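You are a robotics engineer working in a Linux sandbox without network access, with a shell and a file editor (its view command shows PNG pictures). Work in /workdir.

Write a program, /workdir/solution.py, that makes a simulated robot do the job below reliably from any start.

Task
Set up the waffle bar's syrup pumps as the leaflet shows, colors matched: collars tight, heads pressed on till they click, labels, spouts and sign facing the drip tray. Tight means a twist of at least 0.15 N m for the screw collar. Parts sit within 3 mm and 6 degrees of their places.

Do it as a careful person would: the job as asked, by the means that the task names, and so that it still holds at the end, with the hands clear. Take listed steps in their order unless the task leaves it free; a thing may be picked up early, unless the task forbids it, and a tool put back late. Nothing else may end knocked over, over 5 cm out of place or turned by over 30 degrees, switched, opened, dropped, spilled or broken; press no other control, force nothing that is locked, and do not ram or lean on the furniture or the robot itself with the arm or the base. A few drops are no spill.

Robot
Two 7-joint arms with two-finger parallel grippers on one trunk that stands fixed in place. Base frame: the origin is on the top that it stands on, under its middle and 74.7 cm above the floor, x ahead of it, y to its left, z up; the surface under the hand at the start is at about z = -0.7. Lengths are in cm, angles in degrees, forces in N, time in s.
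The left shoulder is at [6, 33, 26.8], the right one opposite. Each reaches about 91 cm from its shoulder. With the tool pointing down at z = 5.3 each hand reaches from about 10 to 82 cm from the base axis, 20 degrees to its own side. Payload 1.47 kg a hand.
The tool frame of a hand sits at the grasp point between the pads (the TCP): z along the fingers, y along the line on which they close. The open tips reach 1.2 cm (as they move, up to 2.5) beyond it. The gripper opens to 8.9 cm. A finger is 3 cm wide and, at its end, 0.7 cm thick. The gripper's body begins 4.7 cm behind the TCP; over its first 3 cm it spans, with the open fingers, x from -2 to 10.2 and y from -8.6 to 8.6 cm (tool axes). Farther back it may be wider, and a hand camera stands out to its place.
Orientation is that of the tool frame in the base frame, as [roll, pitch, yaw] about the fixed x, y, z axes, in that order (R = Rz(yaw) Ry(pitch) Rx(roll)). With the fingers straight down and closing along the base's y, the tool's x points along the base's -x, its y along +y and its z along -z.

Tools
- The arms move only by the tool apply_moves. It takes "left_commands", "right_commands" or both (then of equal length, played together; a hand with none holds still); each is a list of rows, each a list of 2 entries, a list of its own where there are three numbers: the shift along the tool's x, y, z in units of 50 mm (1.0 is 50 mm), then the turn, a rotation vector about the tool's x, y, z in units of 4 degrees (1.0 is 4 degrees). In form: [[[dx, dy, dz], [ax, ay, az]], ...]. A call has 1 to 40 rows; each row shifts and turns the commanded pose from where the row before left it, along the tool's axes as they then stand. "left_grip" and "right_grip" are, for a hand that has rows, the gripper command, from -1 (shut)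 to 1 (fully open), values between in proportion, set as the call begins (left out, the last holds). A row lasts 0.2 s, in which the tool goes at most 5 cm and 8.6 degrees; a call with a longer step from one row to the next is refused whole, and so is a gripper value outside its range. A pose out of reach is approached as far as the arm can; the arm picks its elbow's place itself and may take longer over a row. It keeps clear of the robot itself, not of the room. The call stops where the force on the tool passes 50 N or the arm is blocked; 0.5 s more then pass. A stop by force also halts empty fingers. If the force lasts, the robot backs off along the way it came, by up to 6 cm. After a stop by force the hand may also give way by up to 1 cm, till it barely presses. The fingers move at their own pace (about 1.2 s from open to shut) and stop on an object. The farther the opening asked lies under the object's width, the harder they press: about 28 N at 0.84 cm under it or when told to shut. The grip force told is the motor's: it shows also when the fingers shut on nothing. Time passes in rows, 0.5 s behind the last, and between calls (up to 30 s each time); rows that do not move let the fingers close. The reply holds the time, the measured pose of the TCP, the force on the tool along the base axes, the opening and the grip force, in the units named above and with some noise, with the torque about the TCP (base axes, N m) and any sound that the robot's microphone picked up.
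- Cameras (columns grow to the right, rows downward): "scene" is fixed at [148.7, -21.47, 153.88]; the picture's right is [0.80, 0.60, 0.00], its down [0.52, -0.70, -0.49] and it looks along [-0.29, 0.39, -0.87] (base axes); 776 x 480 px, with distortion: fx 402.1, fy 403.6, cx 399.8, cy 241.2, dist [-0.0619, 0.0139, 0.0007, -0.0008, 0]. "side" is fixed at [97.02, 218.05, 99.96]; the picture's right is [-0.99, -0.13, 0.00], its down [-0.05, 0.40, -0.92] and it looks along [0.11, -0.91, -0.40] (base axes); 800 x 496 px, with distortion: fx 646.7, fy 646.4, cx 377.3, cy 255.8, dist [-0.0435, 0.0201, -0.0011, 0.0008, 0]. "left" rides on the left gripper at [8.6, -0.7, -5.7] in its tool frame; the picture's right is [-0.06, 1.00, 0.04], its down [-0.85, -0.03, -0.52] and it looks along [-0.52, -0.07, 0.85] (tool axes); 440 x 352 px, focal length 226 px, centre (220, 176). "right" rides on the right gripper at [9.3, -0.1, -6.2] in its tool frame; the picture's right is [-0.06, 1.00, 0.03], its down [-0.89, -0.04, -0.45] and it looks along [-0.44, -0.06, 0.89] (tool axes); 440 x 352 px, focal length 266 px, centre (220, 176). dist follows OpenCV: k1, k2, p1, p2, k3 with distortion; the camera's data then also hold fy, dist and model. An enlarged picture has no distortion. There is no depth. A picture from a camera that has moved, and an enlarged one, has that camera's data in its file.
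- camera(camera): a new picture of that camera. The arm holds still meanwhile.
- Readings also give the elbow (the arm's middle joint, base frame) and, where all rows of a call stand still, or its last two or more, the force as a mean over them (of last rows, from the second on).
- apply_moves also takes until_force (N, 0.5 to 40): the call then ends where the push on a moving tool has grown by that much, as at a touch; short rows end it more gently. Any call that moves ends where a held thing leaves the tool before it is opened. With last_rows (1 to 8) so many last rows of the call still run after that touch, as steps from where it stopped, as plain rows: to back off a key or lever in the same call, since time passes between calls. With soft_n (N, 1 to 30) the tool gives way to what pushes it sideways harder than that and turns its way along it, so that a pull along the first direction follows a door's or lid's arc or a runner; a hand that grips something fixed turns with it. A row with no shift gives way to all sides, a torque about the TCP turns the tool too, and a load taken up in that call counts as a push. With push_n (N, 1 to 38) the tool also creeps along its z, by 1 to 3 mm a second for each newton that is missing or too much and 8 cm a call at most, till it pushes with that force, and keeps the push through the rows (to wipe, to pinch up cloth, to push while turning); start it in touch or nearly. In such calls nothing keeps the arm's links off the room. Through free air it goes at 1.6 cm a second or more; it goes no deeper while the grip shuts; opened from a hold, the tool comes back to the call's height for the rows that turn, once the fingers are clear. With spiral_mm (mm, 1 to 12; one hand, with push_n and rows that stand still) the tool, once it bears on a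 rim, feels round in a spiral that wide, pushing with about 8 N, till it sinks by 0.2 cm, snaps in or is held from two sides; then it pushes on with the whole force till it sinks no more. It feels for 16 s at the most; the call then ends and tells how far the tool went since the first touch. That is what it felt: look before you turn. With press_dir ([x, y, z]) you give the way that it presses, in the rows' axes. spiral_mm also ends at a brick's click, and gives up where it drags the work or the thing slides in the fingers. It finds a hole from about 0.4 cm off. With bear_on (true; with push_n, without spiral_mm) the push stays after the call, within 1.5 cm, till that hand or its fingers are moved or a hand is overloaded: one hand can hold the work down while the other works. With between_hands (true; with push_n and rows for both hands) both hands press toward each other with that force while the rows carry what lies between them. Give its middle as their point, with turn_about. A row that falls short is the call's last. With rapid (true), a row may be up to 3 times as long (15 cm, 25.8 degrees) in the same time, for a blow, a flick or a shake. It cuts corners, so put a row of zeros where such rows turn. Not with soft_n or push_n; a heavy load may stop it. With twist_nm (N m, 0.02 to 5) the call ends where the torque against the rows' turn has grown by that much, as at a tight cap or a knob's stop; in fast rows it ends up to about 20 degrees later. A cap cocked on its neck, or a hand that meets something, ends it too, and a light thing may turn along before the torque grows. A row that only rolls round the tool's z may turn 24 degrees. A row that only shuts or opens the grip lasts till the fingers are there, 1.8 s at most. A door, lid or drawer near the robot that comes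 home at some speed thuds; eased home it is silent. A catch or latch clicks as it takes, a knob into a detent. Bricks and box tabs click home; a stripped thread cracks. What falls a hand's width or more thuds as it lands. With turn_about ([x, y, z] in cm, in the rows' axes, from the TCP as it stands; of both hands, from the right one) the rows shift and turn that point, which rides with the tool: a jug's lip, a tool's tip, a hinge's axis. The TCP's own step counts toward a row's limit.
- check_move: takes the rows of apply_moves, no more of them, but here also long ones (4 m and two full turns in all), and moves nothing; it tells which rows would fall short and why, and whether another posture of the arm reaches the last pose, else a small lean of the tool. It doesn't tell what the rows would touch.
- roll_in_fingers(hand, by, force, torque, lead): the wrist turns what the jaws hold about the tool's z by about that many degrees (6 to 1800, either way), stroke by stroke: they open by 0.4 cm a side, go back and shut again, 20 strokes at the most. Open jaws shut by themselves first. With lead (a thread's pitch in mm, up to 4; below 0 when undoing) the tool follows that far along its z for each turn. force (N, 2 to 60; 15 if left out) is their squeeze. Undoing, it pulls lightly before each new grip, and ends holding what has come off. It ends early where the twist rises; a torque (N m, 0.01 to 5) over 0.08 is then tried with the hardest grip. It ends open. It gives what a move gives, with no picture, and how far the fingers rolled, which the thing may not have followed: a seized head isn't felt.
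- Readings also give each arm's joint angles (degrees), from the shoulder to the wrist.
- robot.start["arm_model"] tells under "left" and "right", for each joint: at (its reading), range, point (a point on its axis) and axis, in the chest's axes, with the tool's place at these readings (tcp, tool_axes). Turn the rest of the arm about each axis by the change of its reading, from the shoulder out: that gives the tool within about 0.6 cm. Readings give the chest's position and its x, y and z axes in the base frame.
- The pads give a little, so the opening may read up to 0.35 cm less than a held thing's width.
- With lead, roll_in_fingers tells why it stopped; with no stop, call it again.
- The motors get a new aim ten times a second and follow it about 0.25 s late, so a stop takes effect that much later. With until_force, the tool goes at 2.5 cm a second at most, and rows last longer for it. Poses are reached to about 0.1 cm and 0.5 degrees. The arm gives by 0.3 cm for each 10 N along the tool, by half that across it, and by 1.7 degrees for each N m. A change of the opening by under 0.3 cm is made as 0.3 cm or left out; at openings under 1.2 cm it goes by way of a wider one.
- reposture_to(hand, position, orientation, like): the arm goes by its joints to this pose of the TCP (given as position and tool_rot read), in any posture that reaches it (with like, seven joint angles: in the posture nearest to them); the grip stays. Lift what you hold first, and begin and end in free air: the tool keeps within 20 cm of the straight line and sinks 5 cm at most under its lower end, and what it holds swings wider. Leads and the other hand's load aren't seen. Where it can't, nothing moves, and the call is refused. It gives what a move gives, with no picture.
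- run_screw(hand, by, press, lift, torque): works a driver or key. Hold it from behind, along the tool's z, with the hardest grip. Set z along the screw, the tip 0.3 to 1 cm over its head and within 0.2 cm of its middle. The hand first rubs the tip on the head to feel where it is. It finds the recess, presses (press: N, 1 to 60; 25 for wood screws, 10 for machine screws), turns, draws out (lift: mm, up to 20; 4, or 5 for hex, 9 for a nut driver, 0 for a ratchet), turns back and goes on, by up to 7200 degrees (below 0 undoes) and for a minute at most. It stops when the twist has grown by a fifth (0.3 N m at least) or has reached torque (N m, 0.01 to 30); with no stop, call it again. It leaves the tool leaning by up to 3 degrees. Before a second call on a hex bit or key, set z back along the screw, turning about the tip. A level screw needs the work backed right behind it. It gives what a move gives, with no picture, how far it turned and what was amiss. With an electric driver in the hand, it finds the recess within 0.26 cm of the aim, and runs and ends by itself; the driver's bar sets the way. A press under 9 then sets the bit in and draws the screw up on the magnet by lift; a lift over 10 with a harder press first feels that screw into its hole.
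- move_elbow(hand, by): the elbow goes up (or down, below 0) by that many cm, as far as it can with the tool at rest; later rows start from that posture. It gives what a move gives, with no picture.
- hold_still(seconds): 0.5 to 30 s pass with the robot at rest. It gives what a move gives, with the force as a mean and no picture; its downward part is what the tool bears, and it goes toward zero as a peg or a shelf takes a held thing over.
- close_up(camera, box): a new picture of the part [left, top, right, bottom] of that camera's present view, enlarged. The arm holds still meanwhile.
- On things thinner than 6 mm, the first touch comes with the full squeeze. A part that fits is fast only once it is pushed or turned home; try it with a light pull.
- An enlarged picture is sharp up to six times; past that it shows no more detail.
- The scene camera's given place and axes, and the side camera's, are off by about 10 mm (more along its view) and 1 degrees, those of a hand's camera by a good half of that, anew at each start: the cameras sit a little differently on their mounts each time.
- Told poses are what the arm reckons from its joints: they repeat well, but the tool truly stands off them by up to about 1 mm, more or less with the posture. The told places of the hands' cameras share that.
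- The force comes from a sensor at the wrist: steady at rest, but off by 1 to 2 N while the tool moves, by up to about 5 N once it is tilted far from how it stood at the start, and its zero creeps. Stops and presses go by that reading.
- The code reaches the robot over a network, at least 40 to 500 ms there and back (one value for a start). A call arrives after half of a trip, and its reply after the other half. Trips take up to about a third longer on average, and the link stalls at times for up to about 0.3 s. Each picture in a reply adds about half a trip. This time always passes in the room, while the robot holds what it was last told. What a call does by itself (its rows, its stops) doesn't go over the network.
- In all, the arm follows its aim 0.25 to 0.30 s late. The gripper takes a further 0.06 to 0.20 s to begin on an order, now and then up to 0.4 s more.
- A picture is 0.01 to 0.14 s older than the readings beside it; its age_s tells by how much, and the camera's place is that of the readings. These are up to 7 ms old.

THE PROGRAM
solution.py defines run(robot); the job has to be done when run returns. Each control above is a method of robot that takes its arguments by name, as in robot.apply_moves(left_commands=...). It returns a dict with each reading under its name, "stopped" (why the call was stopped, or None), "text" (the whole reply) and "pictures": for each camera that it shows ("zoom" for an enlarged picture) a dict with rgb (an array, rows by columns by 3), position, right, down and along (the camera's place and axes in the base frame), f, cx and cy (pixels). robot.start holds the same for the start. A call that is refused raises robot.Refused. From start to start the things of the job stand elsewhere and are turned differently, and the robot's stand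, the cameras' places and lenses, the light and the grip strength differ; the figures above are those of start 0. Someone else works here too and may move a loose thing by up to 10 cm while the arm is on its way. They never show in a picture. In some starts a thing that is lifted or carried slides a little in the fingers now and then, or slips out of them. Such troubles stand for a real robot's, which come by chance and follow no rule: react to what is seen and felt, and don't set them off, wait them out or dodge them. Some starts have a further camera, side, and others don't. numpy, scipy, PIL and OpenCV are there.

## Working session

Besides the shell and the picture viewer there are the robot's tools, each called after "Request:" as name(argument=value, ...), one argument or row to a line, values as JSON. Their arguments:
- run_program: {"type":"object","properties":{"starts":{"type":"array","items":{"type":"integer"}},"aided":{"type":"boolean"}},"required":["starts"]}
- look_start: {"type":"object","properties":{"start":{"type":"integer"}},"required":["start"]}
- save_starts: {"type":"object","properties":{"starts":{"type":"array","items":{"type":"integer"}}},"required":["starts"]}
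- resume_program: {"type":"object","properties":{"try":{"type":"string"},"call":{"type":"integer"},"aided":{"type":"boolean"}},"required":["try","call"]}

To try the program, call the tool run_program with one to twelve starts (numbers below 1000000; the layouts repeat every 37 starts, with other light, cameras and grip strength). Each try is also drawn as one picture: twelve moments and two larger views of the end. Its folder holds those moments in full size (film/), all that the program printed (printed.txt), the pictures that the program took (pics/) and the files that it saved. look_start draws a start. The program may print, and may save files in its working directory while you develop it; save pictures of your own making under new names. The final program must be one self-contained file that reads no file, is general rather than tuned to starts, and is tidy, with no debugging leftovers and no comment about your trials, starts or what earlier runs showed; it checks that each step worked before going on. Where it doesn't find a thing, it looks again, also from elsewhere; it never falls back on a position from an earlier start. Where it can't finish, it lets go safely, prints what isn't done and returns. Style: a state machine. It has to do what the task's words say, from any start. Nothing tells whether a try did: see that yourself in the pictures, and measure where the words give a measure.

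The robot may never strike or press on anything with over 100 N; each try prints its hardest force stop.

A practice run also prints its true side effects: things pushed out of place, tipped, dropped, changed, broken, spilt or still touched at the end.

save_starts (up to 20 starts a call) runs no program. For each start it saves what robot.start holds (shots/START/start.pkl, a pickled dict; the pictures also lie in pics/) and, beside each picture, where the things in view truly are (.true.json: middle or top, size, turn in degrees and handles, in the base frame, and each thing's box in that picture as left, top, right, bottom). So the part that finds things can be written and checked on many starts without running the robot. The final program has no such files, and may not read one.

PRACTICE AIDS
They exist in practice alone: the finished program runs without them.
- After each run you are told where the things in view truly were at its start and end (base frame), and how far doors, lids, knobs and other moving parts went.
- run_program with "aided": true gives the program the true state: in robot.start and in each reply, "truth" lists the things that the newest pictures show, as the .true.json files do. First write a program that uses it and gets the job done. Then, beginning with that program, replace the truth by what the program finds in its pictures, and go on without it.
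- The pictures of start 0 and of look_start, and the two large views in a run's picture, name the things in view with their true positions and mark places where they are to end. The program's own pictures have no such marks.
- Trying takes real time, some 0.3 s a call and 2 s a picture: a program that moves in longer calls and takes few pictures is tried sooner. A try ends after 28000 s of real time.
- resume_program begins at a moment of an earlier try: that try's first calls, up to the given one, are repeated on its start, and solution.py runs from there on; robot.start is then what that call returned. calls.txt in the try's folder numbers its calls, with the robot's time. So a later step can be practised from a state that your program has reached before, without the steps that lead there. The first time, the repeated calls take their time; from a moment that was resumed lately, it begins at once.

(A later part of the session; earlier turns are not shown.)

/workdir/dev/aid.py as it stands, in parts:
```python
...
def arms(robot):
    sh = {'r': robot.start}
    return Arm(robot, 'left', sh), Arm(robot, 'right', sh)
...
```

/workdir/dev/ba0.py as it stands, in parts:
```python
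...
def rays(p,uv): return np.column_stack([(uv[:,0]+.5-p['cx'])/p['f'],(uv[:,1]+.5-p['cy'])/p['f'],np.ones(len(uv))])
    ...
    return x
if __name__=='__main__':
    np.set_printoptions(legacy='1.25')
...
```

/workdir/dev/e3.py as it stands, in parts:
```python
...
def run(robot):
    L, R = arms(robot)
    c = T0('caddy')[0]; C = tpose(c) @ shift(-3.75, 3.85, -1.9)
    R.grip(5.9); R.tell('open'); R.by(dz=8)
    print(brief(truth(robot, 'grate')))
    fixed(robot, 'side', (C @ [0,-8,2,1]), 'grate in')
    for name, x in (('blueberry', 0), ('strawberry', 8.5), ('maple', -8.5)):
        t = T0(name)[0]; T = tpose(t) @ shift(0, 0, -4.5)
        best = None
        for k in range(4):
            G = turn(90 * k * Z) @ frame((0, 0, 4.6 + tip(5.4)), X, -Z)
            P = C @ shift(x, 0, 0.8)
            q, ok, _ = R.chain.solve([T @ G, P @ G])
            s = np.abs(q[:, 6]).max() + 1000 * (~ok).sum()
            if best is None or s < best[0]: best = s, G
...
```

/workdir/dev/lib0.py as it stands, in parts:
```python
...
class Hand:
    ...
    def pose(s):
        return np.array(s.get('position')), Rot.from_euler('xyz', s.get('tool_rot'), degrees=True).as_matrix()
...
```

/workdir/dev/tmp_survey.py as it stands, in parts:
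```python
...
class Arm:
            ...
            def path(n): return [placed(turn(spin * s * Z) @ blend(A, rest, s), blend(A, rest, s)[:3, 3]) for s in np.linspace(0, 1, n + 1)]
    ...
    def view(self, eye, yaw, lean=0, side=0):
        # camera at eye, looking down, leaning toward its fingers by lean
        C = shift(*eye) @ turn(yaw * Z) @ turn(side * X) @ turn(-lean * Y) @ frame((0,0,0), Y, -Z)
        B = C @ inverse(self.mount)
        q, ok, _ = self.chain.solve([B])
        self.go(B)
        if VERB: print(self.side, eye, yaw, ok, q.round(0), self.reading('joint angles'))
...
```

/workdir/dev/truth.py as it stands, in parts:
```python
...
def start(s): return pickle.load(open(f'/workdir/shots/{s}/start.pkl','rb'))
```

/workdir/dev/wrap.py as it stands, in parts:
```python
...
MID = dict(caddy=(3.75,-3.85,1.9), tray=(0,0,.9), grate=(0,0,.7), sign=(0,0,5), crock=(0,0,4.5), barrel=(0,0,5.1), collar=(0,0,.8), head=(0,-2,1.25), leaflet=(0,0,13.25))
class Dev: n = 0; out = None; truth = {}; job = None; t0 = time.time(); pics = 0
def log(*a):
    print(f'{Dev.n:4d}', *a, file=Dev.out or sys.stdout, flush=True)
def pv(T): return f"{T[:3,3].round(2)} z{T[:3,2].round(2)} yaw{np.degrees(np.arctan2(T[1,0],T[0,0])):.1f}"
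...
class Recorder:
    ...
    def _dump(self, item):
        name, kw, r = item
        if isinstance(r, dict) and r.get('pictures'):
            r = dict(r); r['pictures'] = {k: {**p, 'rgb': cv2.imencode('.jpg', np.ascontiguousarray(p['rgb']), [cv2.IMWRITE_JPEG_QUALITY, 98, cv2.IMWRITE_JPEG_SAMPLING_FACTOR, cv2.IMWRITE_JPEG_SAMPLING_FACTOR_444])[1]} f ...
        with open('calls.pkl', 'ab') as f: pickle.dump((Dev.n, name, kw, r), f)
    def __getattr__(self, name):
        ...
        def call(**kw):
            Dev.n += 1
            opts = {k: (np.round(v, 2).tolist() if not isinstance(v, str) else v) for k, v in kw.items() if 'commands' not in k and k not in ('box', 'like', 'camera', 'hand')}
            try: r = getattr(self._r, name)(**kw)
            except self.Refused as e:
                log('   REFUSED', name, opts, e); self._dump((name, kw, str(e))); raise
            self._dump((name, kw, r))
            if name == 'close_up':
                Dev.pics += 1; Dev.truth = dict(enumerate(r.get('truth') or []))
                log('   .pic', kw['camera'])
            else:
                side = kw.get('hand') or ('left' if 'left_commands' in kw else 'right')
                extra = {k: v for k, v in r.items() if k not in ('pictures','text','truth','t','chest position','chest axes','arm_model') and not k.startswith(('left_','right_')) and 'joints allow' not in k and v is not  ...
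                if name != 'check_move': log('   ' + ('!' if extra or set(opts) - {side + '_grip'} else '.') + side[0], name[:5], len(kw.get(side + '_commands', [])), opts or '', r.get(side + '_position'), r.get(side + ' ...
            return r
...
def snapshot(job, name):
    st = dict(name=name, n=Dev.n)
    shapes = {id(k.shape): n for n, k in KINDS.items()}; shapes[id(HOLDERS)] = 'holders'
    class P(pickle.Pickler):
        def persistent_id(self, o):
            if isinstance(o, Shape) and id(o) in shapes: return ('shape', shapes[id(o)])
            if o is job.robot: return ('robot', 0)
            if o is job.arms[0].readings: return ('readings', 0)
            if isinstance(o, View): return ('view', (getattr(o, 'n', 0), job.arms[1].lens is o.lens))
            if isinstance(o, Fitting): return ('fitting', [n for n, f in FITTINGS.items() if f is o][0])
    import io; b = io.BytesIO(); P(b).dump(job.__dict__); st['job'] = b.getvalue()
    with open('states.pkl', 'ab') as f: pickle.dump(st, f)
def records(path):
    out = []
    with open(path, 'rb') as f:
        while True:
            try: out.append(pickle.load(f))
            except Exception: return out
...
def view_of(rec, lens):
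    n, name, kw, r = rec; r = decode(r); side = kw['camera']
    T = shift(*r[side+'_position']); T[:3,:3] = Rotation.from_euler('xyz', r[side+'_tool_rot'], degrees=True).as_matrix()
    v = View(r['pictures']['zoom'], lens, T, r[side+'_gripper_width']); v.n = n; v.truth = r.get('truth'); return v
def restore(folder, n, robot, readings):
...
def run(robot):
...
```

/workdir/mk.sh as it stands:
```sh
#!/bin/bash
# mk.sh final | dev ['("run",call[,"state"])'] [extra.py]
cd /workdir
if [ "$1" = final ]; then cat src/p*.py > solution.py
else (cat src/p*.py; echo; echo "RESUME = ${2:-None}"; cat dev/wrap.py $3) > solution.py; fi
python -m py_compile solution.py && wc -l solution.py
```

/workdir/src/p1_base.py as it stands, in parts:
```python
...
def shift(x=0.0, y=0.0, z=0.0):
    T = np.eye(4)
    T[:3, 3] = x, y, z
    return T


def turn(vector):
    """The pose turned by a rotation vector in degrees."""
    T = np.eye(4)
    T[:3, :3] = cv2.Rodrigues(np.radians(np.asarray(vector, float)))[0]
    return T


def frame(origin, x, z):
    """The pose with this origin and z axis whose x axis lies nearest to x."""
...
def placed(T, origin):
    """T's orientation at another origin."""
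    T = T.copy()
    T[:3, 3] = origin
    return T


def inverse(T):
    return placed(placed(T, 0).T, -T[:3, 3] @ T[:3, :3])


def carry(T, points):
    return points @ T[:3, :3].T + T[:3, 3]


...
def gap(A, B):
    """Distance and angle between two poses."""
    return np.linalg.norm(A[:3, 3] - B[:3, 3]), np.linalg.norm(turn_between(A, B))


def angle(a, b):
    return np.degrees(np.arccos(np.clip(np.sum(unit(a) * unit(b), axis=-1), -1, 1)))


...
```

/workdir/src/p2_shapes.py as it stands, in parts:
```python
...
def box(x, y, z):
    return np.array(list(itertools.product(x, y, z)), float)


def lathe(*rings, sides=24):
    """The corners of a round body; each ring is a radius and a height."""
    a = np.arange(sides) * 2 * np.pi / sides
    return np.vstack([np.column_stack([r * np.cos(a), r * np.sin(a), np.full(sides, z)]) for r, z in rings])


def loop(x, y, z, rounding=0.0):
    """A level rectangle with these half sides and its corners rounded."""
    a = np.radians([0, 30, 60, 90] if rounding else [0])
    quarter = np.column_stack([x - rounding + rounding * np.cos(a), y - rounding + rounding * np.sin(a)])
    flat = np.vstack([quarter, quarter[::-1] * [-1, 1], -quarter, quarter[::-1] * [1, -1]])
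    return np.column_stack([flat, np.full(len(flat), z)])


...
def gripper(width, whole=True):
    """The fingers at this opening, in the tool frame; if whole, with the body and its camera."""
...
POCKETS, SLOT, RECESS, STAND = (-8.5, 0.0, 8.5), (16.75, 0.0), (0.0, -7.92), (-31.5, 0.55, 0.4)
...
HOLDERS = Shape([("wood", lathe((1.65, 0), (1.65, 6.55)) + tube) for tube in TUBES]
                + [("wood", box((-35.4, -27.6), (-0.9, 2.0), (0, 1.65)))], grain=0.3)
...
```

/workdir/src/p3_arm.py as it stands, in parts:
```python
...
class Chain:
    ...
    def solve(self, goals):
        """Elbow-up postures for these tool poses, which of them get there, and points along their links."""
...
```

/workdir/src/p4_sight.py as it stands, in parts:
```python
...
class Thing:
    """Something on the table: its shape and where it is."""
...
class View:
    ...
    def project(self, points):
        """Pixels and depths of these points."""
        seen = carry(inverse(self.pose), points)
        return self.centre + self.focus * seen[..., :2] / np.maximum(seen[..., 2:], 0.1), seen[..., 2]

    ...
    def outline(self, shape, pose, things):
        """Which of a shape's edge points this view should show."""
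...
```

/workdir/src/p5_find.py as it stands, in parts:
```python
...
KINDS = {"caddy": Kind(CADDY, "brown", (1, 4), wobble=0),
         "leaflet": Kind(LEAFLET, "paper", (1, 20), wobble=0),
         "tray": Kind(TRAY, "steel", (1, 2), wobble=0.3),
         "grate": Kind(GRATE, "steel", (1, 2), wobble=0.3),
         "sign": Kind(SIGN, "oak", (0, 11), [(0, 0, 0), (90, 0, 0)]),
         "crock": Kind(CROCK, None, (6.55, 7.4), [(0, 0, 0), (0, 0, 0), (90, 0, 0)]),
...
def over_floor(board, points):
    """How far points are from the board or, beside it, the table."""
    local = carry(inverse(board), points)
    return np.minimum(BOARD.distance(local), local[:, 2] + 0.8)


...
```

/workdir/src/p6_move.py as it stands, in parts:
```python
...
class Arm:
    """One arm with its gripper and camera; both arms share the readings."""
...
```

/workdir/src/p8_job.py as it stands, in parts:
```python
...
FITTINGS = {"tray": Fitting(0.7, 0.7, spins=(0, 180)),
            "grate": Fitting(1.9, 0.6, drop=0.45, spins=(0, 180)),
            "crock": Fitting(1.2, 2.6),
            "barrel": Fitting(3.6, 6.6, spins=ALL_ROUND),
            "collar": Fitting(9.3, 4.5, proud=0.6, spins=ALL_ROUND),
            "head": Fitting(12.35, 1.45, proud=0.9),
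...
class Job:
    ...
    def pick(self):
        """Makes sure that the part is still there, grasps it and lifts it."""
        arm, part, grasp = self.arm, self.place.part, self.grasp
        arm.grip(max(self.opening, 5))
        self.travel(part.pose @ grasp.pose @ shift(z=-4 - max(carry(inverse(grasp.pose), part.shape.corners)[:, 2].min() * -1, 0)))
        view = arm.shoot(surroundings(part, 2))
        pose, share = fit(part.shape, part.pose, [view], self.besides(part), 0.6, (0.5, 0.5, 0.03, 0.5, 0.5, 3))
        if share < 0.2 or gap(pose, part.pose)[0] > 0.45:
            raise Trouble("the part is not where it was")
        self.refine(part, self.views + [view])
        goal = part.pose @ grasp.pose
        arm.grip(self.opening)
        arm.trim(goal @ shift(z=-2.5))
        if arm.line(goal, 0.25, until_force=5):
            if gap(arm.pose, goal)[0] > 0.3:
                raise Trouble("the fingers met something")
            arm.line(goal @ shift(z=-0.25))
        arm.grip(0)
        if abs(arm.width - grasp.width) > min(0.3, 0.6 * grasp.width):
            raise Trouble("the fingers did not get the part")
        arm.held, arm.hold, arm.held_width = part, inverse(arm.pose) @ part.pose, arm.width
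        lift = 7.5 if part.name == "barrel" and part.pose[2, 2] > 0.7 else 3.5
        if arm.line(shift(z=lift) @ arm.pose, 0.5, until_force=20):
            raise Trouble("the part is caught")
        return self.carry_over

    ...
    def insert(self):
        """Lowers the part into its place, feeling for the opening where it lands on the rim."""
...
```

```bash
cd /workdir; python - <<'E'
s = open('dev/wrap.py').read()
s = s.replace("    import io; b = io.BytesIO(); P(b)", "    import types; m = sys.modules.setdefault(Arm.__module__, types.ModuleType(Arm.__module__)); m.__dict__.update({k: globals()[k] for k in ('Thing','Lens','Arm','Chain','Place','Grasp','Shape')})\n    import io; b = io.BytesIO(); P(b)")
open('dev/wrap.py','w').write(s)
E
cat > dev/full.py <<'E'
"""src + dev wrapper, importable offline."""
import glob, sys
sys.path.insert(0,'/workdir')
_src = '\n'.join(open(f).read() for f in sorted(glob.glob('/workdir/src/p*.py'))) + '\nRESUME=None\n' + open('/workdir/dev/wrap.py').read()
open('/workdir/tmp/full.py','w').write(_src)
exec(compile(_src, '/workdir/tmp/full.py', 'exec'))
from dev.mont import montage
def draw(view, things, others=(), scale=2, colour=(0,255,0)):
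    im = cv2.resize(view.rgb, None, fx=scale, fy=scale, interpolation=cv2.INTER_CUBIC)
    for t in things:
        w = view.outline(t.shape, t.pose, [o for o in others if o is not t])
        for p in view.project(carry(t.pose, t.shape.points[w]))[0] * scale - 0.5:
            cv2.circle(im, tuple((p * 16).astype(int)), 12, colour, -1, cv2.LINE_AA, 4)
    return im
def load(run, n):
    """job as it was at the last state change at or before call n, and the calls."""
    folder = '/workdir/runs/' + run
    calls = {c[0]: c for c in records(folder + '/calls.pkl')}
    st = [s for s in records(folder + '/states.pkl') if s['n'] <= n][-1]
    readings = {}
    for k in sorted(calls):
        if k <= st['n'] and isinstance(calls[k][3], dict): readings.update(calls[k][3])
    job, st = restore(folder, n, None, readings)
    return job, calls, st
def pics(job, calls, a, b):
    return [view_of(calls[k], job.arms[calls[k][2]['camera'] == 'left'].lens) for k in sorted(calls) if a <= k <= b and calls[k][1] == 'close_up']
E
cat > dev/fake.py <<'E'
"""Crude offline robot: perfect motion, flat-shaded pictures. python -m dev.fake START"""
from dev.full import *
from dev.truth import things as tthings, start as tstart
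RGB = dict(brown=(125,85,70), wood=(205,160,95), white=(245,245,240), cream=(235,220,180), black=(60,60,60), steel=(150,155,155), vague=(140,150,148), red=(200,35,50), blue=(35,70,200), orange=(235,130,35))
class Fake:
    class Refused(Exception): pass
    def __init__(self, s, change=None):
        self.start = tstart(s); self.r = {k: v for k, v in self.start.items() if k != 'pictures'}
        self.arms = {side: Arm(None, side, dict(self.start)) for side in ('left','right')}
        self.pose = {k: a.pose for k, a in self.arms.items()}; self.w = dict(left=8.88, right=8.88); self.held = {}
        self.T = []
        for t in tthings(s):
            k = t['name'].split()[-1]
            if k in KINDS:
                col = {'maple':'orange','blueberry':'blue','strawberry':'red'}.get(t['name'].split()[0], t['name'].split()[0]) if k in ('crock','head') else None
                self.T.append(Thing(k, KINDS[k].shape, shift(*t['centre']) @ turn(t['yaw']*Z) @ turn(t['tilt']*X) @ shift(*-np.array(MID[k])), col))
        self.cp = [t for t in self.T if t.name == 'caddy'][0].pose
        self.T.append(Thing('holders', HOLDERS, self.cp)); self.hulls = {}; self.events = change(self) if change else None
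    def reply(self, **more):
        for k, T in self.pose.items():
            q, ok, sp = self.arms[k].chain.solve([T])
            if not ok[0]: log('FAKE: unreachable', k, pv(T))
            self.r.update({k+'_position': list(T[:3,3].round(2).tolist()), k+'_tool_rot': Rotation.from_matrix(T[:3,:3]).as_euler('xyz', degrees=True).round(2).tolist(), k+'_gripper_width': self.w[k], k+'_joint angles': q[0], k+'_elbow': sp[0,1], k+'_mean force': [0,0,0]})
        return {**self.r, 'stopped': None, 'pictures': {}, **more}
    def apply_moves(self, **kw):
        side = 'left' if 'left_commands' in kw else 'right'; job = Dev.job; rows = kw[side+'_commands']
        assert 1 <= len(rows) <= 40
        if side+'_grip' in kw:
            w = (kw[side+'_grip'] + 1) * 4.45
            if side in self.held and w > self.w[side]:
                t = self.held.pop(side)[0]; p = job.place
                if not self.held:
                    if gap(t.pose, p.seat)[0] < p.fitting.proud + .6: t.pose = placed(t.pose, p.seat[:3,3])
                    else: t.pose = shift(z=-over_floor(self.cp, carry(t.pose, t.shape.corners)).min()) @ t.pose
            elif side not in self.held:
                for t in self.T:
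                    p = carry(inverse(self.pose[side]) @ t.pose, t.shape.skin); p = p[(abs(p[:,0]) < 1.35) & (abs(p[:,1]) < self.w[side]/2) & (p[:,2] < 2.2) & (p[:,2] > -1.5)]
                    if len(p) > 2 and t.name in FITTINGS:
                        ww = 0.29 if t.name == 'tray' else np.ptp(p[:,1])
                        if w < ww: w = ww; self.held[side] = (t, inverse(self.pose[side]) @ t.pose)
            else: w = self.w[side]
            self.w[side] = round(float(w), 2)
        for d, a in rows:
            if np.linalg.norm(d) > 1 or np.linalg.norm(a) * 4 > 8.6: raise self.Refused('row too long')
            self.pose[side] = self.pose[side] @ shift(*np.array(d)*5) @ turn(np.array(a)*4)
            if side in self.held:
                t, h = self.held[side]; t.pose = self.pose[side] @ h; p = job.place
                if self.events and self.events(side, t):
                    del self.held[side]; self.w[side] = 0.0
                    return self.reply(stopped='the held thing left the tool')
                if 'until_force' in kw and self.pose[side][2,:3] @ d < -1e-4 and (np.linalg.norm((t.pose-p.seat)[:2,3]) < .5 and t.pose[2,3] < p.seat[2,3] + p.fitting.proud or over_floor(self.cp, carry(t.pose, t.shape.corners)).min() < 0): return self.reply(stopped='force')
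        return self.reply(**({'heard': 'snap'} if kw.get('push_n', 0) > 20 else {}))
    def roll_in_fingers(self, **kw): return self.reply(stopped='the twist at the wrist rose to the torque asked for', **{'fingers rolled': 750})
    def move_elbow(self, **kw): return self.reply()
    def hold_still(self, **kw): return self.reply()
    def close_up(self, camera, box):
        a = self.arms[camera]; C = self.pose[camera] @ a.mount; z = 440 / (box[2] - box[0])
        f, c = a.focus * z, (np.array([220,176]) - box[:2]) * z
        im = np.zeros((704, 880, 3), np.uint8); im[:] = (240,190,110); zb = np.zeros((704,880), np.float32)
        u, v = np.meshgrid((np.arange(880)+.5)/2, (np.arange(704)+.5)/2); rays = np.dstack([(u-c[0])/f, (v-c[1])/f, np.ones_like(u)]).astype(np.float32)
        def poly(P, col, n=None, bias=0):
            q = carry(inverse(C), P)
            if q[:,2].min() < 0.5: return
            px = (c + f * q[:,:2] / q[:,2:]) * 2 - .5
            lo = np.clip(np.floor(px.min(0)).astype(int), 0, [880,704]); hi = np.clip(np.ceil(px.max(0)).astype(int) + 1, 0, [880,704])
            if (hi <= lo).any(): return
            m = np.zeros((hi-lo)[::-1], np.uint8); cv2.fillConvexPoly(m, ((px - lo) * 16).round().astype(np.int32), 1, 8, 4)
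            nn = n @ C[:3,:3]; d = nn @ q[0]
            if d > -1e-3: return
            sl = np.s_[lo[1]:hi[1], lo[0]:hi[0]]; inv = np.minimum(rays[sl] @ nn / d, 1 / q[:,2].min()) * (1 + bias); m = (m > 0) & (inv > zb[sl])
            zb[sl][m] = inv[m]; im[sl][m] = np.clip(np.array(col) * (0.8 + 0.2 * n[2] + .08 * n[0] + .04 * n[1]), 0, 255)
        for x in range(-38, 44, 10):
            for y in (-28, -11): poly(carry(self.cp, np.array([(x,y,0),(min(x+10,44),y,0),(min(x+10,44),y+17,0),(x,y+17,0)], float)), (225,200,150), Z)
        for t in self.T + [Thing('fingers', gripper(round(self.w[k],1), False), self.pose[k]) for k in self.pose]:
            q = carry(inverse(C), t.middle)
            if q[2] > t.shape.radius + 1 and (abs(c + f*q[:2]/q[2] - [220,176]) > np.array([220,176]) + 1.5*f*t.shape.radius/q[2]).any(): continue
            paints = dict(caddy=['brown']*2, holders=['wood']*4, leaflet=['white'], tray=['vague'], grate=['vague']*2, sign=['wood'], crock=['cream',t.colour,'cream'], barrel=['white']*4+['steel'], collar=['black'], head=[t.colour]*4, fingers=['black']*8)[t.name]
            for so, pa in zip(t.shape.solids, paints):
                if id(so) not in self.hulls:
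                    h = ConvexHull(so); fs = []
                    for e in np.unique(h.equations.round(5), axis=0):
                        P = so[abs(so @ e[:3] + e[3]) < 2e-3]; F = frame(P.mean(0), [.3,.5,.7], e[:3]); l = carry(inverse(F), P); fs.append((P[np.argsort(np.arctan2(l[:,1], l[:,0]))], e[:3]))
                    self.hulls[id(so)] = fs
                for P, n in self.hulls[id(so)]: poly(carry(t.pose, P), RGB[pa], t.pose[:3,:3] @ n)
            rect = lambda x, y, z: np.array([(x[0],y,z[0]),(x[1],y,z[0]),(x[1],y,z[1]),(x[0],y,z[1])], float)
            marks = dict(caddy=lambda: [(loop(2.82,2.82,3.8)+[x,0,0], (90,55,40), Z) for x in POCKETS] + [(loop(2.9,.5,3.8)+[*SLOT,0], (70,45,35), Z), (loop(12.15,2.83,1.38)+[*RECESS,0], (100,65,52), Z)] + [(rect((x-3.2,x+3.2),-4,(1.7,3.3)), RGB[k], -Y) for x, k in zip(POCKETS, ('orange','blue','red'))],
                tray=lambda: [(loop(11.73,2.42,1.56,.2), (90,105,100), Z)], grate=lambda: [(loop(.2,1.7,1.35,.19)+[x,0,0], (40,40,40), Z) for x in np.linspace(-11.05,11.05,23)],
                crock=lambda: [(lathe((.84,9)), (40,35,30), Z), (rect((-2.2,2.2),-2.68,(2.9,6.3)), RGB[t.colour], -Y)], collar=lambda: [(lathe((.74,1.56)), (20,20,20), Z), (lathe((1.45,0)), (25,25,25), -Z)], sign=lambda: [(rect((-2.5,2.5),-.4,(5,9.7)), (40,40,40), -Y)]).get(t.name, list)()
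            for P, col, n in marks: poly(carry(t.pose, P), col, t.pose[:3,:3] @ n, 2e-3)
        im = cv2.resize(im, (440,352), interpolation=cv2.INTER_AREA)
        truth = [dict(name=t.name, centre=carry(t.pose, np.array(MID[t.name], float)), tilt=round(angle(t.pose[:3,2], Z)), yaw=round(np.degrees(np.arctan2(t.pose[1,0], t.pose[0,0])))) for t in self.T if t.name in MID]
        return self.reply(truth=truth, pictures={'zoom': dict(rgb=im, position=C[:3,3], right=C[:3,0], down=C[:3,1], along=C[:3,2], f=f, cx=c[0], cy=c[1])})
def go(s, change=None, tag=''):
    import os, shutil
    d = f'/workdir/runs/000_fake{s}{tag}'; shutil.rmtree(d, ignore_errors=True); os.makedirs(d); os.chdir(d)
    run(Fake(s, change))
if __name__ == '__main__': go(int(sys.argv[1]))
E
export OMP_NUM_THREADS=1; time timeout 560 python -m dev.fake 3 | tail -20; grep -v "^ *[0-9]*    \." runs/000_fake3/trace.txt | cut -c1-200 | head -70
```

```text
The syrup pumps are set up.
calls 459 pics 137 real 107s cpu 108s
   0 == survey [None] right 0s
  38  search caddy  [0.39, 0.14, 0.06, 0.06] [37.03 -6.12  0.7 ] z[ 0. -0.  1.] yaw88.0 ERR[ 0.01 -0.    0.  ] tilt 0.0/0 yaw 88 3.7s
  38    fit survey 16 share 0.76 [0.01 0.   0.01] 0.0
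  38    fit survey 16 share 0.76 [ 0. -0. -0.] 0.0
  38    fit survey 16 share 0.76 [-0.  0.  0.] 0.0
  38    fit survey 16 share 0.76 [ 0. -0. -0.] 0.0
  38    fit survey 16 share 0.47 [0.02 0.   0.04] 0.0
  38    fit survey 16 share 0.46 [ 0. -0.  0.] 0.0
  38    fit survey 16 share 0.46 [0. 0. 0.] 0.0
  38    fit survey 16 share 0.46 [-0. -0. -0.] 0.0
  38    fit survey 16 share 0.25 [ 0.49 -0.51  0.62] 0.8
  38    fit survey 16 share 0.28 [ 0.01 -0.19 -0.41] 0.4
  38    fit survey 16 share 0.28 [-0.04 -0.07 -0.28] 0.1
  38    fit survey 16 share 0.29 [-0.08  0.08 -0.39] 0.5
  38  search leaflet  [0.02, 0.01, 0.0, 0.0] [ 20.93 -15.75   0.51] z[ 0. -0.  1.] yaw87.9  4.3s
  38  search sign  [0.19] [ 35.38 -37.6    1.04] z[ 0. -0.  1.] yaw86.1 ERR[-0.01 -0.01 -0.06] tilt 0.2/0 yaw 86 0.1s
  38  search grate  [0.73, 0.39, 0.36, 0.29] [57.29 -0.8   0.72] z[-0.01 -0.    1.  ] yaw88.0 ERR[-0.02  0.    0.02] tilt 0.6/0 yaw 88 3.8s
  38  search tray  [0.47, 0.34, 0.29, 0.26] [ 56.2  -29.8    0.81] z[0.02 0.   1.  ] yaw88.0 ERR[ 0.02 -0.    0.11] tilt 1.0/0 yaw 88 2.4s
  38  search crock red [0.45, 0.41, 0.15, 0.1] [ 45.19 -30.89   0.75] z[ 0. -0.  1.] yaw178.1 ERR[-0.01  0.    0.05] tilt 0.0/0 yaw 88 4.0s
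  38  search crock orange [0.46, 0.11, 0.11, 0.07] [ 24.54 -27.12  -0.05] z[-0.  0.  1.] yaw16.1 ERR[ 0.02 -0.01  0.05] tilt 0.3/0 yaw -164 3.4s
  38  search crock blue [0.46, 0.14, 0.11, 0.09] [ 34.12 -26.98   0.74] z[-0. -0.  1.] yaw122.9 ERR[0.01 0.01 0.04] tilt 0.2/0 yaw -57 3.2s
  38  search head red [0.65, 0.6, 0.23] [63.21 19.42  0.73] z[-0.01 -0.01  1.  ] yaw89.9 ERR[-0.  0.  0.] tilt 0.9/0 yaw 90 2.9s
  38  search head orange [0.65, 0.23, 0.1, 0.05] [56.46 25.59  0.75] z[-0. -0.  1.] yaw-111.0 ERR[-0.01  0.   -0.  ] tilt 0.1/0 yaw -111 2.0s
  38  search head blue [0.65, 0.3, 0.1] [51.23 36.52  0.71] z[-0.02 -0.    1.  ] yaw92.8 ERR[ 0.    0.01 -0.01] tilt 1.0/0 yaw 93 1.7s
  38  search collar  [0.65, 0.6, 0.53, 0.13] [49.2  25.    0.73] z[-0.01  0.    1.  ] yaw-56.2 ERR[-0.01 -0.    0.03] tilt 0.4/0 yaw -51 3.3s
  38  search barrel  [0.48, 0.46, 0.43, 0.17] [58.55 21.58  1.06] z[-0.97 -0.17  0.15] yaw-74.3 ERR[-0.01 -0.    0.03] tilt 81.4/81 yaw -80 4.2s
  38 == read_labels [None] left 44s
  40 == choose [None] left 45s
  40 == locate [tray] left 45s
  47  search tray  [0.58, 0.36, 0.27, 0.0] [ 56.2  -29.8    0.72] z[0. 0. 1.] yaw88.0 ERR[ 0.01 -0.    0.02] tilt 0.1/0 yaw 88 0.9s
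  47    fit refine 3 share 0.71 [-0.  0.  0.] 0.1
  47    fit refine 3 share 0.71 [ 0. -0. -0.] 0.0
  47  refine tray [ 56.21 -29.8    0.72] z[0. 0. 1.] yaw88.0 ERR[ 0.01 -0.    0.02] tilt 0.0/0 yaw 88
  47 == plan [tray] right 46s
  47  plan_pick right 2.2 [ 58.77 -29.89   3.95] z[-0. -0. -1.] yaw-92.0 2.49 0.4s
  47 == pick [tray] right 47s
  50    fit pick 1 share 0.89 [0.   0.03 0.  ] 0.1
  50    fit refine 4 share 0.74 [-0.  0.  0.] 0.3
  50    fit refine 4 share 0.74 [ 0. -0. -0.] 0.0
  50  refine tray [ 56.21 -29.8    0.72] z[0. 0. 1.] yaw88.0 ERR[ 0.01 -0.    0.02] tilt 0.0/0 yaw 88
  53    !r apply 12 {'until_force': 5} [58.77, -29.9, 3.95] [-180.0, 0.0, -92.0] F [0.0, 0.0, 0.0] w 2.49 
  55    !r apply 9 {'until_force': 20} [58.77, -29.9, 7.45] [-180.0, 0.0, -92.0] F [0.0, 0.0, 0.0] w 0.29 
  55 == carry_over [tray] right 47s
  56    fit review_hold 1 share 0.94 [ 0. -0. -0.] 0.0
  56  hold 0.01 vs grasp [-0.01  0.   -0.  ] [-0.  0. -0.] ERR[ 0.01 -0.    0.02] tilt 0.0/0 yaw 88
  59    fit review_hold 1 share 0.93 [-0.   -0.    0.02] 0.0
  59  hold 0.03 vs grasp [-0.01  0.   -0.02] [-0. -0. -0.] ERR[0.01 0.   0.04] tilt 0.0/0 yaw 88
  59 == insert [tray] right 47s
  60    !r apply 18 {'until_force': 4} [47.51, -6.49, 4.56] [-180.0, -0.03, -92.02] F [0.0, 0.0, 0.0] w 0.29 {'stopped': 'force'}
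  60  above -0.07
  60  above -0.07
  62 == check [tray] right 47s
  67  search tray  [0.51] [44.92 -6.37  1.48] z[0.01 0.   1.  ] yaw88.0 ERR[-0.02  0.02  0.06] tilt 0.4/0 yaw 88 0.0s
  67    fit refine 2 share 0.63 [-0.01  0.01  0.02] 1.3
  67  refine tray [44.89 -6.37  1.5 ] z[ 0.03 -0.    1.  ] yaw88.0 ERR[-0.03  0.02  0.08] tilt 1.7/0 yaw 88
  67  misfit [0.04 0.08 1.74]
  67 == choose [tray] right 48s
  67 == locate [grate on the tray] right 48s
  73  search grate  [0.72, 0.47, 0.39, 0.18] [57.3  -0.8   0.72] z[-0.  0.  1.] yaw-92.0 ERR[-0.    0.    0.02] tilt 0.1/0 yaw 88 1.2s
  73    fit refine 3 share 0.87 [-0. -0.  0.] 0.0
  73    fit refine 3 share 0.87 [-0.  0. -0.] 0.0
  73  refine grate [57.3  -0.8   0.72] z[-0.  0.  1.] yaw-92.0 ERR[-0.    0.    0.02] tilt 0.0/0 yaw 88
  73 == plan [grate on the tray] right 50s
  73  plan_pick right 4.0 [57.3  -0.8   3.53] z[ 0. -0. -1.] yaw88.0 7.6000000000000005 0.4s
  73 == pick [grate on the tray] right 50s
  76    fit pick 1 share 0.90 [0.   0.   0.01] 0.1
  76    fit refine 4 share 0.88 [ 0. -0.  0.] 0.1
  76    fit refine 4 share 0.88 [-0. -0. -0.] 0.0
  76  refine grate [57.3  -0.8   0.72] z[-0. -0.  1.] yaw-92.0 ERR[-0.    0.    0.02] tilt 0.0/0 yaw 88
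  79    !r apply 12 {'until_force': 5} [57.3, -0.8, 3.52] [180.0, -0.0, 87.97] F [0.0, 0.0, 0.0] w 7.6 
real	1m47.576s
user	1m47.348s
sys	0m0.523s
```

```bash
cd /workdir; ./mk.sh dev
```

```text
1498 solution.py
```

Request:
run_program(
  starts=[0,3],
  aided=true,
)

```text
start 0: the program ran to its end; ended at 464 s after 231 calls; force stops 0; side effects: none; picture: runs/018_start0/film.png
truly, at the start (base frame, cm): maple syrup crock middle [33.7, -31.8, 3.8], turned -36.0 degrees; blueberry syrup crock middle [58.6, -36.5, 3.8], turned -59.0 degrees; strawberry syrup crock middle [52.7, -19.5, 4.6], turned 95.0 degrees; pump barrel middle [32.1, 38.9, 0.9], turned 45.0 degrees; pump barrel middle [34.2, 32.3, 1.1], turned 25.0 degrees; pump barrel middle [44.7, 40.8, 1.1], turned 18.0 degrees; long drip tray middle [63.6, -17.1, 1.0], turned 95.0 degrees; drip grate middle [61.2, 11.8, 0.8], turned 95.0 degrees; waffle bar sign middle [43.8, -27.2, 5.5], turned -85.0 degrees; screw collar middle [68.3, 14.1, 0.9], turned 134.0 degrees; screw collar middle [42.4, 33.3, 0.9], turned 91.0 degrees; screw collar middle [49.1, 47.8, 0.9], turned 50.0 degrees; orange pump head middle [56.1, 39.6, 1.3], turned -94.0 degrees; blue pump head middle [42.7, 47.4, 1.3], turned 109.0 degrees; red pump head middle [64.6, 41.5, 1.3], turned 103.0 degrees; syrup caddy middle [45.3, 8.3, 2.0], turned 95.0 degrees
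truly, at the end (base frame, cm): maple syrup crock middle [33.7, -31.8, 3.8], turned -36.0 degrees; blueberry syrup crock middle [58.6, -36.5, 3.8], turned -59.0 degrees; strawberry syrup crock middle [52.7, -19.5, 4.6], turned 95.0 degrees; pump barrel middle [32.1, 38.9, 0.9], turned 45.0 degrees; pump barrel middle [34.2, 32.3, 1.1], turned 25.0 degrees; pump barrel middle [44.7, 40.8, 1.1], turned 18.0 degrees; long drip tray middle [49.3, 5.0, 1.7], turned 95.0 degrees; drip grate middle [61.2, 11.8, 0.8], turned 95.0 degrees; waffle bar sign middle [43.8, -27.2, 5.5], turned -85.0 degrees; screw collar middle [68.3, 14.1, 0.9], turned 134.0 degrees; screw collar middle [42.4, 33.3, 0.9], turned 91.0 degrees; screw collar middle [49.1, 47.8, 0.9], turned 50.0 degrees; orange pump head middle [56.1, 39.6, 1.3], turned -94.0 degrees; blue pump head middle [42.7, 47.4, 1.3], turned 109.0 degrees; red pump head middle [64.6, 41.5, 1.3], turned 103.0 degrees
survey: the right arm did not get there: stopped in row 9 (right hand): the arm was blocked; the commanded pose is now the measured one
tray: the part is not where it was
tray: the part is not where it was
tray: the part does not sit right
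tray: the part does not sit right
tray: the part does not sit right
tray: the part does not sit right
Not done: tray, grate on the tray, orange crock, blue crock, red crock, barrel on the orange crock, barrel on the blue crock, barrel on the red crock, collar on the barrel on the orange crock, collar on the barrel on the blue crock, collar on the barrel on the red crock, orange head, blue head, red head, sign.
calls 231 pics 65 real 521s cpu 63s

start 3: the program ran to its end; ended at 1484 s after 612 calls; force stops 3, the hardest at 68 N; side effects: none; picture: runs/018_start3/film.png
truly, at the start (base frame, cm): maple syrup crock middle [24.5, -27.1, 4.4], turned -164.0 degrees; blueberry syrup crock middle [34.1, -27.0, 5.2], turned -57.0 degrees; strawberry syrup crock middle [45.2, -30.9, 5.2], turned 88.0 degrees; pump barrel middle [33.6, 18.8, 1.8], turned 162.0 degrees; pump barrel middle [53.6, 20.7, 1.8], turned -80.0 degrees; pump barrel middle [42.0, 35.6, 1.8], turned 44.0 degrees; long drip tray middle [56.2, -29.8, 1.6], turned 88.0 degrees; drip grate middle [57.3, -0.8, 1.4], turned 88.0 degrees; waffle bar sign middle [35.4, -37.6, 6.1], turned 86.0 degrees; screw collar middle [33.4, 31.0, 1.5], turned -72.0 degrees; screw collar middle [49.2, 25.0, 1.5], turned -51.0 degrees; screw collar middle [61.3, 37.5, 1.4], turned 98.0 degrees; orange pump head middle [54.6, 26.3, 2.0], turned -111.0 degrees; blue pump head middle [53.2, 36.6, 2.0], turned 93.0 degrees; red pump head middle [65.2, 19.4, 2.0], turned 90.0 degrees; syrup caddy middle [41.0, -2.5, 2.6], turned 88.0 degrees
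truly, at the end (base frame, cm): maple syrup crock middle [36.8, -14.7, 6.4], turned 88.0 degrees; blueberry syrup crock middle [37.0, -6.2, 6.4], turned 88.0 degrees; strawberry syrup crock middle [37.4, 2.3, 6.4], turned 87.0 degrees; pump barrel middle [37.4, 2.3, 9.4], turned -76.0 degrees; pump barrel middle [36.8, -14.7, 9.4], turned -29.0 degrees; pump barrel middle [37.0, -6.3, 9.4], turned 128.0 degrees; long drip tray middle [45.0, -6.3, 2.3], turned 88.0 degrees; drip grate middle [45.0, -6.3, 3.3], turned -92.0 degrees; waffle bar sign middle [37.7, 10.5, 7.5], turned 88.0 degrees; screw collar middle [36.8, -14.7, 10.8], turned -63.0 degrees; screw collar middle [37.0, -6.2, 10.8], turned 126.0 degrees; screw collar middle [37.4, 2.3, 10.8], turned -51.0 degrees; orange pump head middle [38.7, -14.8, 14.3], turned 87.0 degrees; blue pump head middle [39.0, -6.3, 14.3], turned 88.0 degrees; red pump head middle [39.4, 2.2, 14.3], turned 88.0 degrees
orange crock: it found no way there; nothing moved
The syrup pumps are set up.
calls 612 pics 141 real 1835s cpu 105s
```

```bash
cd /workdir; grep -v -E "fit (survey|refine)|== (choose|plan) " runs/018_start0/trace.txt | cut -c1-210 | awk '$1<60 || !/^ *[0-9]*    \./' | sed -n '1,16p;50,125p'
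```

```text
   0 == survey [None] right 0s
   1    .l apply 35  [36.07, 58.03, 29.99] [-180.0, 0.2, 89.7] F [-0.1, -0.1, 0.0] w 8.88 
   2    .r apply 1 {'right_grip': 1.0} [52.12, -7.82, 27.06] [-180.0, 0.0, 179.9] F [0.0, -0.1, 0.0] w 8.88 
   3    .r apply 40  [45.85, -41.11, 32.67] [177.5, -14.5, -137.0] F [0.5, -0.1, 0.2] w 8.88 
   4    .r apply 6  [45.08, -45.29, 33.47] [177.3, -16.1, -176.4] F [0.3, 0.1, 0.3] w 8.88 
   5    .pic right
   6    .r apply 8  [44.98, -21.17, 33.49] [177.0, -16.5, -176.2] F [0.4, -0.1, 0.3] w 8.88 
   7    .pic right
   8    !r apply 9  [48.19, 1.55, 25.12] [178.5, -8.0, -177.0] F [0.2, -0.1, 0.2] w 8.88 {'stopped': 'stopped in row 9 (right hand): the arm was blocked; the commanded pose is now the measured one', 'right hand
   8 TROUBLE the right arm did not get there: stopped in row 9 (right hand): the arm was blocked; the commanded pose is now the measured one
   8 == recover [None] right 20s
   8 == survey [None] right 20s
   9    !r apply 1 {'right_grip': 1.0} [48.22, 1.56, 25.19] [178.4, -8.1, -177.0] F [0.5, 0.1, 0.1] w 8.88 {'stops so far': 1}
  10    !r apply 40  [45.28, -46.01, 32.81] [177.1, -15.6, 140.2] F [-0.5, -0.2, 0.6] w 8.88 {'stops so far': 1}
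  11    !r apply 5  [45.01, -50.73, 33.53] [177.1, -16.4, 171.6] F [0.4, 0.2, -0.1] w 8.88 {'stops so far': 1}
  12    .pic right
  46    !l apply 5  [40.62, 43.45, 33.59] [176.4, -21.4, 15.5] F [0.2, 0.1, 0.0] w 8.88 {'stops so far': 1}
  47    .pic left
  47  search caddy  [0.13, 0.07, 0.07, 0.07] [41.66  4.5  -1.23] z[0. 0. 1.] yaw94.4  4.3s
  47  search leaflet  [0.34, 0.19, 0.18, 0.17] [20.68 -0.11 -0.44] z[-0. -0.  1.] yaw101.1  5.1s
  47  search sign  [0.39] [ 43.83 -27.26   0.51] z[-0. -0.  1.] yaw94.6 ERR[ 0.03 -0.06  0.01] tilt 0.0/0 yaw -85.0 0.2s
  47  search grate  [0.39, 0.24, 0.23, 0.17] [61.16 11.94  0.11] z[ 0.   -0.01  1.  ] yaw94.8 ERR[-0.03  0.14  0.01] tilt 0.3/0 yaw 95.0 5.5s
  47  search tray  [0.46, 0.29, 0.25, 0.23] [ 63.63 -17.12   0.09] z[0.02 0.01 1.  ] yaw94.4 ERR[ 0.04 -0.01 -0.01] tilt 1.1/0 yaw 95.0 3.8s
  47  search crock red [0.31, 0.09, 0.09, 0.08] [ 52.72 -19.5    0.17] z[ 0. -0.  1.] yaw-175.0 ERR[ 0.03 -0.01  0.07] tilt 0.2/0 yaw 95.0 3.5s
  47  search crock orange [0.33, 0.11, 0.11, 0.09] [ 33.69 -31.85  -0.59] z[ 0.01 -0.    1.  ] yaw53.4 ERR[ 0.02 -0.06  0.11] tilt 0.4/0 yaw -36.0 2.8s
  47  search crock blue [0.35, 0.13, 0.12, 0.11] [ 58.62 -36.63  -0.6 ] z[-0.01  0.01  1.  ] yaw-149.7 ERR[-0.01 -0.1   0.1 ] tilt 0.5/0 yaw -59.0 2.8s
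  47  search head red [0.44, 0.26, 0.24, 0.23] [40.67 47.08  0.25] z[ 0.06 -0.13  0.99] yaw108.4 ERR[-0.06  0.15  0.15] tilt 8.1/0 yaw 109.0 2.6s
  47  search head orange [0.39, 0.21, 0.06] [57.99 39.4   0.17] z[0.04 0.07 1.  ] yaw-94.0 ERR[-0.06  0.03  0.18] tilt 4.4/0 yaw -94.0 1.9s
  47  search head blue [0.12, 0.1] [40.68 46.73  0.13] z[ 0.   -0.05  1.  ] yaw110.3 ERR[-0.14 -0.04  0.11] tilt 2.9/0 yaw 109.0 2.1s
  47  search collar  [0.36, 0.32, 0.29, 0.16] [42.38 33.41  0.2 ] z[-0.   -0.01  1.  ] yaw38.8 ERR[-0.03  0.11  0.1 ] tilt 0.4/0 yaw 91.0 3.2s
  47  search barrel  [0.3, 0.24, 0.24, 0.17] [43.24 45.63  0.76] z[ 0.28 -0.95  0.13] yaw16.5 ERR[-0.02 -0.02  0.32] tilt 82.6/81 yaw 18.0 3.7s
  47 == read_labels [None] left 128s
  48    !l apply 15  [53.94, 3.29, 15.66] [178.4, 16.6, 3.6] F [0.2, -0.1, -0.1] w 8.88 {'stops so far': 1}
  49    .pic left
  49 == locate [tray] left 150s
  50    !l apply 18  [35.98, 58.07, 30.22] [-179.8, -0.2, 89.9] F [0.4, 0.1, -0.2] w 8.88 {'stops so far': 1}
  51    !r apply 14  [61.2, -25.98, 16.23] [179.7, 21.4, -96.0] F [-1.1, 0.7, 0.0] w 8.88 {'stops so far': 1}
  52    .pic right
  53    !r apply 34  [55.33, -13.37, 16.28] [179.7, 21.4, 163.7] F [-0.1, 0.0, -0.5] w 8.88 {'stops so far': 1}
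  54    !r move_ 0 {'by': 8.8} [55.35, -13.44, 16.28] [179.6, 21.4, 163.6] F [-0.5, 0.5, -0.4] w 8.88 {'stops so far': 1}
  55    .pic right
  56    !r apply 14  [66.89, -12.78, 17.79] [178.9, 9.4, 63.7] F [0.3, -0.4, -0.1] w 8.88 {'stops so far': 1}
  57    .pic right
  57  search tray  [0.46, 0.31, 0.27, 0.18] [ 63.59 -17.14   0.27] z[ 0. -0.  1.] yaw-85.2 ERR[-0.01 -0.04  0.17] tilt 0.1/0 yaw 95.0 1.5s
  57  refine tray [ 63.59 -17.14   0.28] z[ 0. -0.  1.] yaw-85.2 ERR[-0.01 -0.04  0.18] tilt 0.0/0 yaw 95.0
  57  plan_pick right 2.2 [ 66.14 -16.93   3.5 ] z[-0.  0. -1.] yaw94.8 2.49 0.5s
  57 == pick [tray] right 169s
  58    !r apply 1 {'right_grip': 0.12} [66.88, -12.78, 17.79] [178.9, 9.4, 63.8] F [0.3, -0.4, 0.0] w 5.01 {'stops so far': 1}
  59    !r apply 6  [66.08, -16.95, 7.47] [179.9, 0.2, 94.9] F [0.3, 0.1, -0.3] w 5.01 {'stops so far': 1}
  60    fit pick 1 share 0.04 [0.09 0.   0.  ] 2.8
  60 TROUBLE the part is not where it was
  60 == recover [tray] right 173s
  60 == locate [tray] right 173s
  61    !r apply 1 {'right_grip': 1.0} [66.08, -16.93, 7.49] [179.9, 0.2, 94.8] F [0.1, 0.1, -0.4] w 8.88 {'stops so far': 1}
  62    !r apply 5  [62.97, -8.09, 16.5] [179.7, 21.7, 103.8] F [0.7, -0.2, -0.3] w 8.88 {'stops so far': 1}
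  64    !r apply 31  [56.49, -22.1, 16.39] [179.5, 21.5, -136.2] F [-1.2, 0.2, -0.6] w 8.88 {'stops so far': 1}
  66    !r apply 17  [68.72, -19.62, 17.96] [178.8, 9.7, -16.2] F [-0.2, -0.1, 0.4] w 8.88 {'stops so far': 1}
  67  search tray  [0.45, 0.34, 0.3, 0.14] [ 60.08 -19.77   0.28] z[-0.01 -0.    1.  ] yaw-84.7 ERR[-0.02 -0.07  0.18] tilt 0.4/0 yaw 95.0 1.3s
  67 TROUBLE the part is not where it was
  67 == recover [tray] right 187s
  67 == locate [tray] right 187s
  68    !r apply 4  [66.57, -26.03, 16.49] [179.8, 21.4, -36.3] F [0.0, 0.3, 0.2] w 8.88 {'stops so far': 1}
  70    !r apply 17  [62.47, -10.91, 16.52] [179.7, 21.6, 84.1] F [0.9, -0.5, 0.3] w 8.88 {'stops so far': 1}
  72    !r apply 12  [55.43, -16.96, 17.89] [178.7, 9.8, 163.5] F [-0.2, -0.1, -0.3] w 8.88 {'stops so far': 1}
  73  search tray  [0.47, 0.27, 0.24, 0.23] [ 60.1  -19.74   0.31] z[-0.01  0.01  1.  ] yaw-84.6 ERR[-0.02 -0.04  0.21] tilt 0.8/0 yaw 95.0 1.3s
  73  refine tray [ 60.08 -19.74   0.32] z[-0.  0.  1.] yaw-84.6 ERR[-0.02 -0.04  0.22] tilt 0.0/0 yaw 95.0
  73  plan_pick right 2.2 [ 62.63 -19.5    3.55] z[ 0. -0. -1.] yaw95.4 2.49 0.5s
  73 == pick [tray] right 198s
  74    !r apply 1 {'right_grip': 0.12} [55.44, -16.96, 17.89] [178.7, 9.8, 163.4] F [-0.2, 0.0, -0.4] w 5.01 {'stops so far': 1}
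  75    !r apply 14  [62.48, -19.43, 7.51] [-179.8, 0.1, 95.7] F [-0.1, 0.2, 0.0] w 5.01 {'stops so far': 1}
  76    fit pick 1 share 0.80 [-0.  0.  0.] 0.1
  76  refine tray [ 60.08 -19.74   0.32] z[-0.  0.  1.] yaw-84.6 ERR[-0.02 -0.04  0.22] tilt 0.0/0 yaw 95.0
  77    !r apply 1 {'right_grip': -0.44} [62.55, -19.49, 7.56] [-179.9, 0.1, 95.7] F [0.0, 0.2, 0.1] w 2.49 {'stops so far': 1}
  78    !r apply 3  [62.61, -19.45, 6.02] [-179.8, 0.1, 95.2] F [-0.2, -0.5, 0.1] w 2.49 {'stops so far': 1}
  79    !r apply 2  [62.67, -19.54, 6.05] [179.8, -0.2, 95.7] F [0.2, -0.2, -0.1] w 2.49 {'stops so far': 1}
  80    !r apply 2  [62.61, -19.45, 6.05] [-179.8, 0.1, 95.2] F [0.2, -0.1, 0.0] w 2.49 {'stops so far': 1}
  81    !r apply 12 {'until_force': 5} [62.57, -19.49, 3.58] [179.8, -0.2, 95.2] F [0.3, 0.0, -0.1] w 2.49 {'stops so far': 1}
  82    !r apply 1 {'right_grip': -1.0} [62.58, -19.49, 3.45] [179.9, -0.2, 95.3] F [0.3, 0.1, -0.3] w 0.27 {'stops so far': 1}
  83    !r apply 9 {'until_force': 20} [62.61, -19.5, 7.06] [179.8, -0.2, 95.2] F [0.1, -0.2, -1.4] w 0.27 {'stops so far': 1}
  83 == carry_over [tray] right 215s
  84    fit review_hold 1 share 0.76 [-0.01 -0.    0.03] 0.6
  84  hold 0.15 vs grasp [ 0.02  0.04 -0.13] [ 0.1 -0.7 -0.5] ERR[ 0.01 -0.05  0.36] tilt 0.5/0 yaw 95.0
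  85    !r apply 15  [52.01, 5.05, 7.02] [180.0, -0.5, 94.7] F [-0.3, -0.4, -0.9] w 0.27 {'stops so far': 1}
  86    !r apply 3  [52.14, 5.07, 5.64] [179.9, -0.5, 94.2] F [0.4, 0.3, -0.9] w 0.27 {'stops so far': 1}
  87    !r apply 2  [52.26, 5.14, 5.55] [-179.9, -0.9, 94.1] F [0.2, 0.0, -1.2] w 0.27 {'stops so far': 1}
  88    !r apply 2  [52.17, 5.04, 5.59] [179.8, -0.5, 94.7] F [0.2, -0.1, -0.9] w 0.27 {'stops so far': 1}
  89    fit review_hold 1 share 0.74 [0.   0.   0.01] 0.5
  89  hold 0.12 vs grasp [ 0.05  0.04 -0.14] [ 0.1 -1.2 -0.6] ERR[ 0.06 -0.07  0.3 ] tilt 0.7/1 yaw 95.0
  90    !r apply 2  [52.15, 5.08, 5.55] [179.5, -1.5, 94.0] F [-0.1, 0.0, -1.3] w 0.27 {'stops so far': 1}
  91    !r apply 2  [52.21, 4.98, 5.53] [179.9, -1.2, 94.0] F [0.3, -0.2, -1.4] w 0.27 {'stops so far': 1}
  92    !r apply 2  [52.13, 5.05, 5.49] [179.9, -1.2, 94.0] F [0.2, 0.2, -1.4] w 0.27 {'stops so far': 1}
  93    fit review_hold 1 share 0.77 [ 0.    0.   -0.04] 0.6
```

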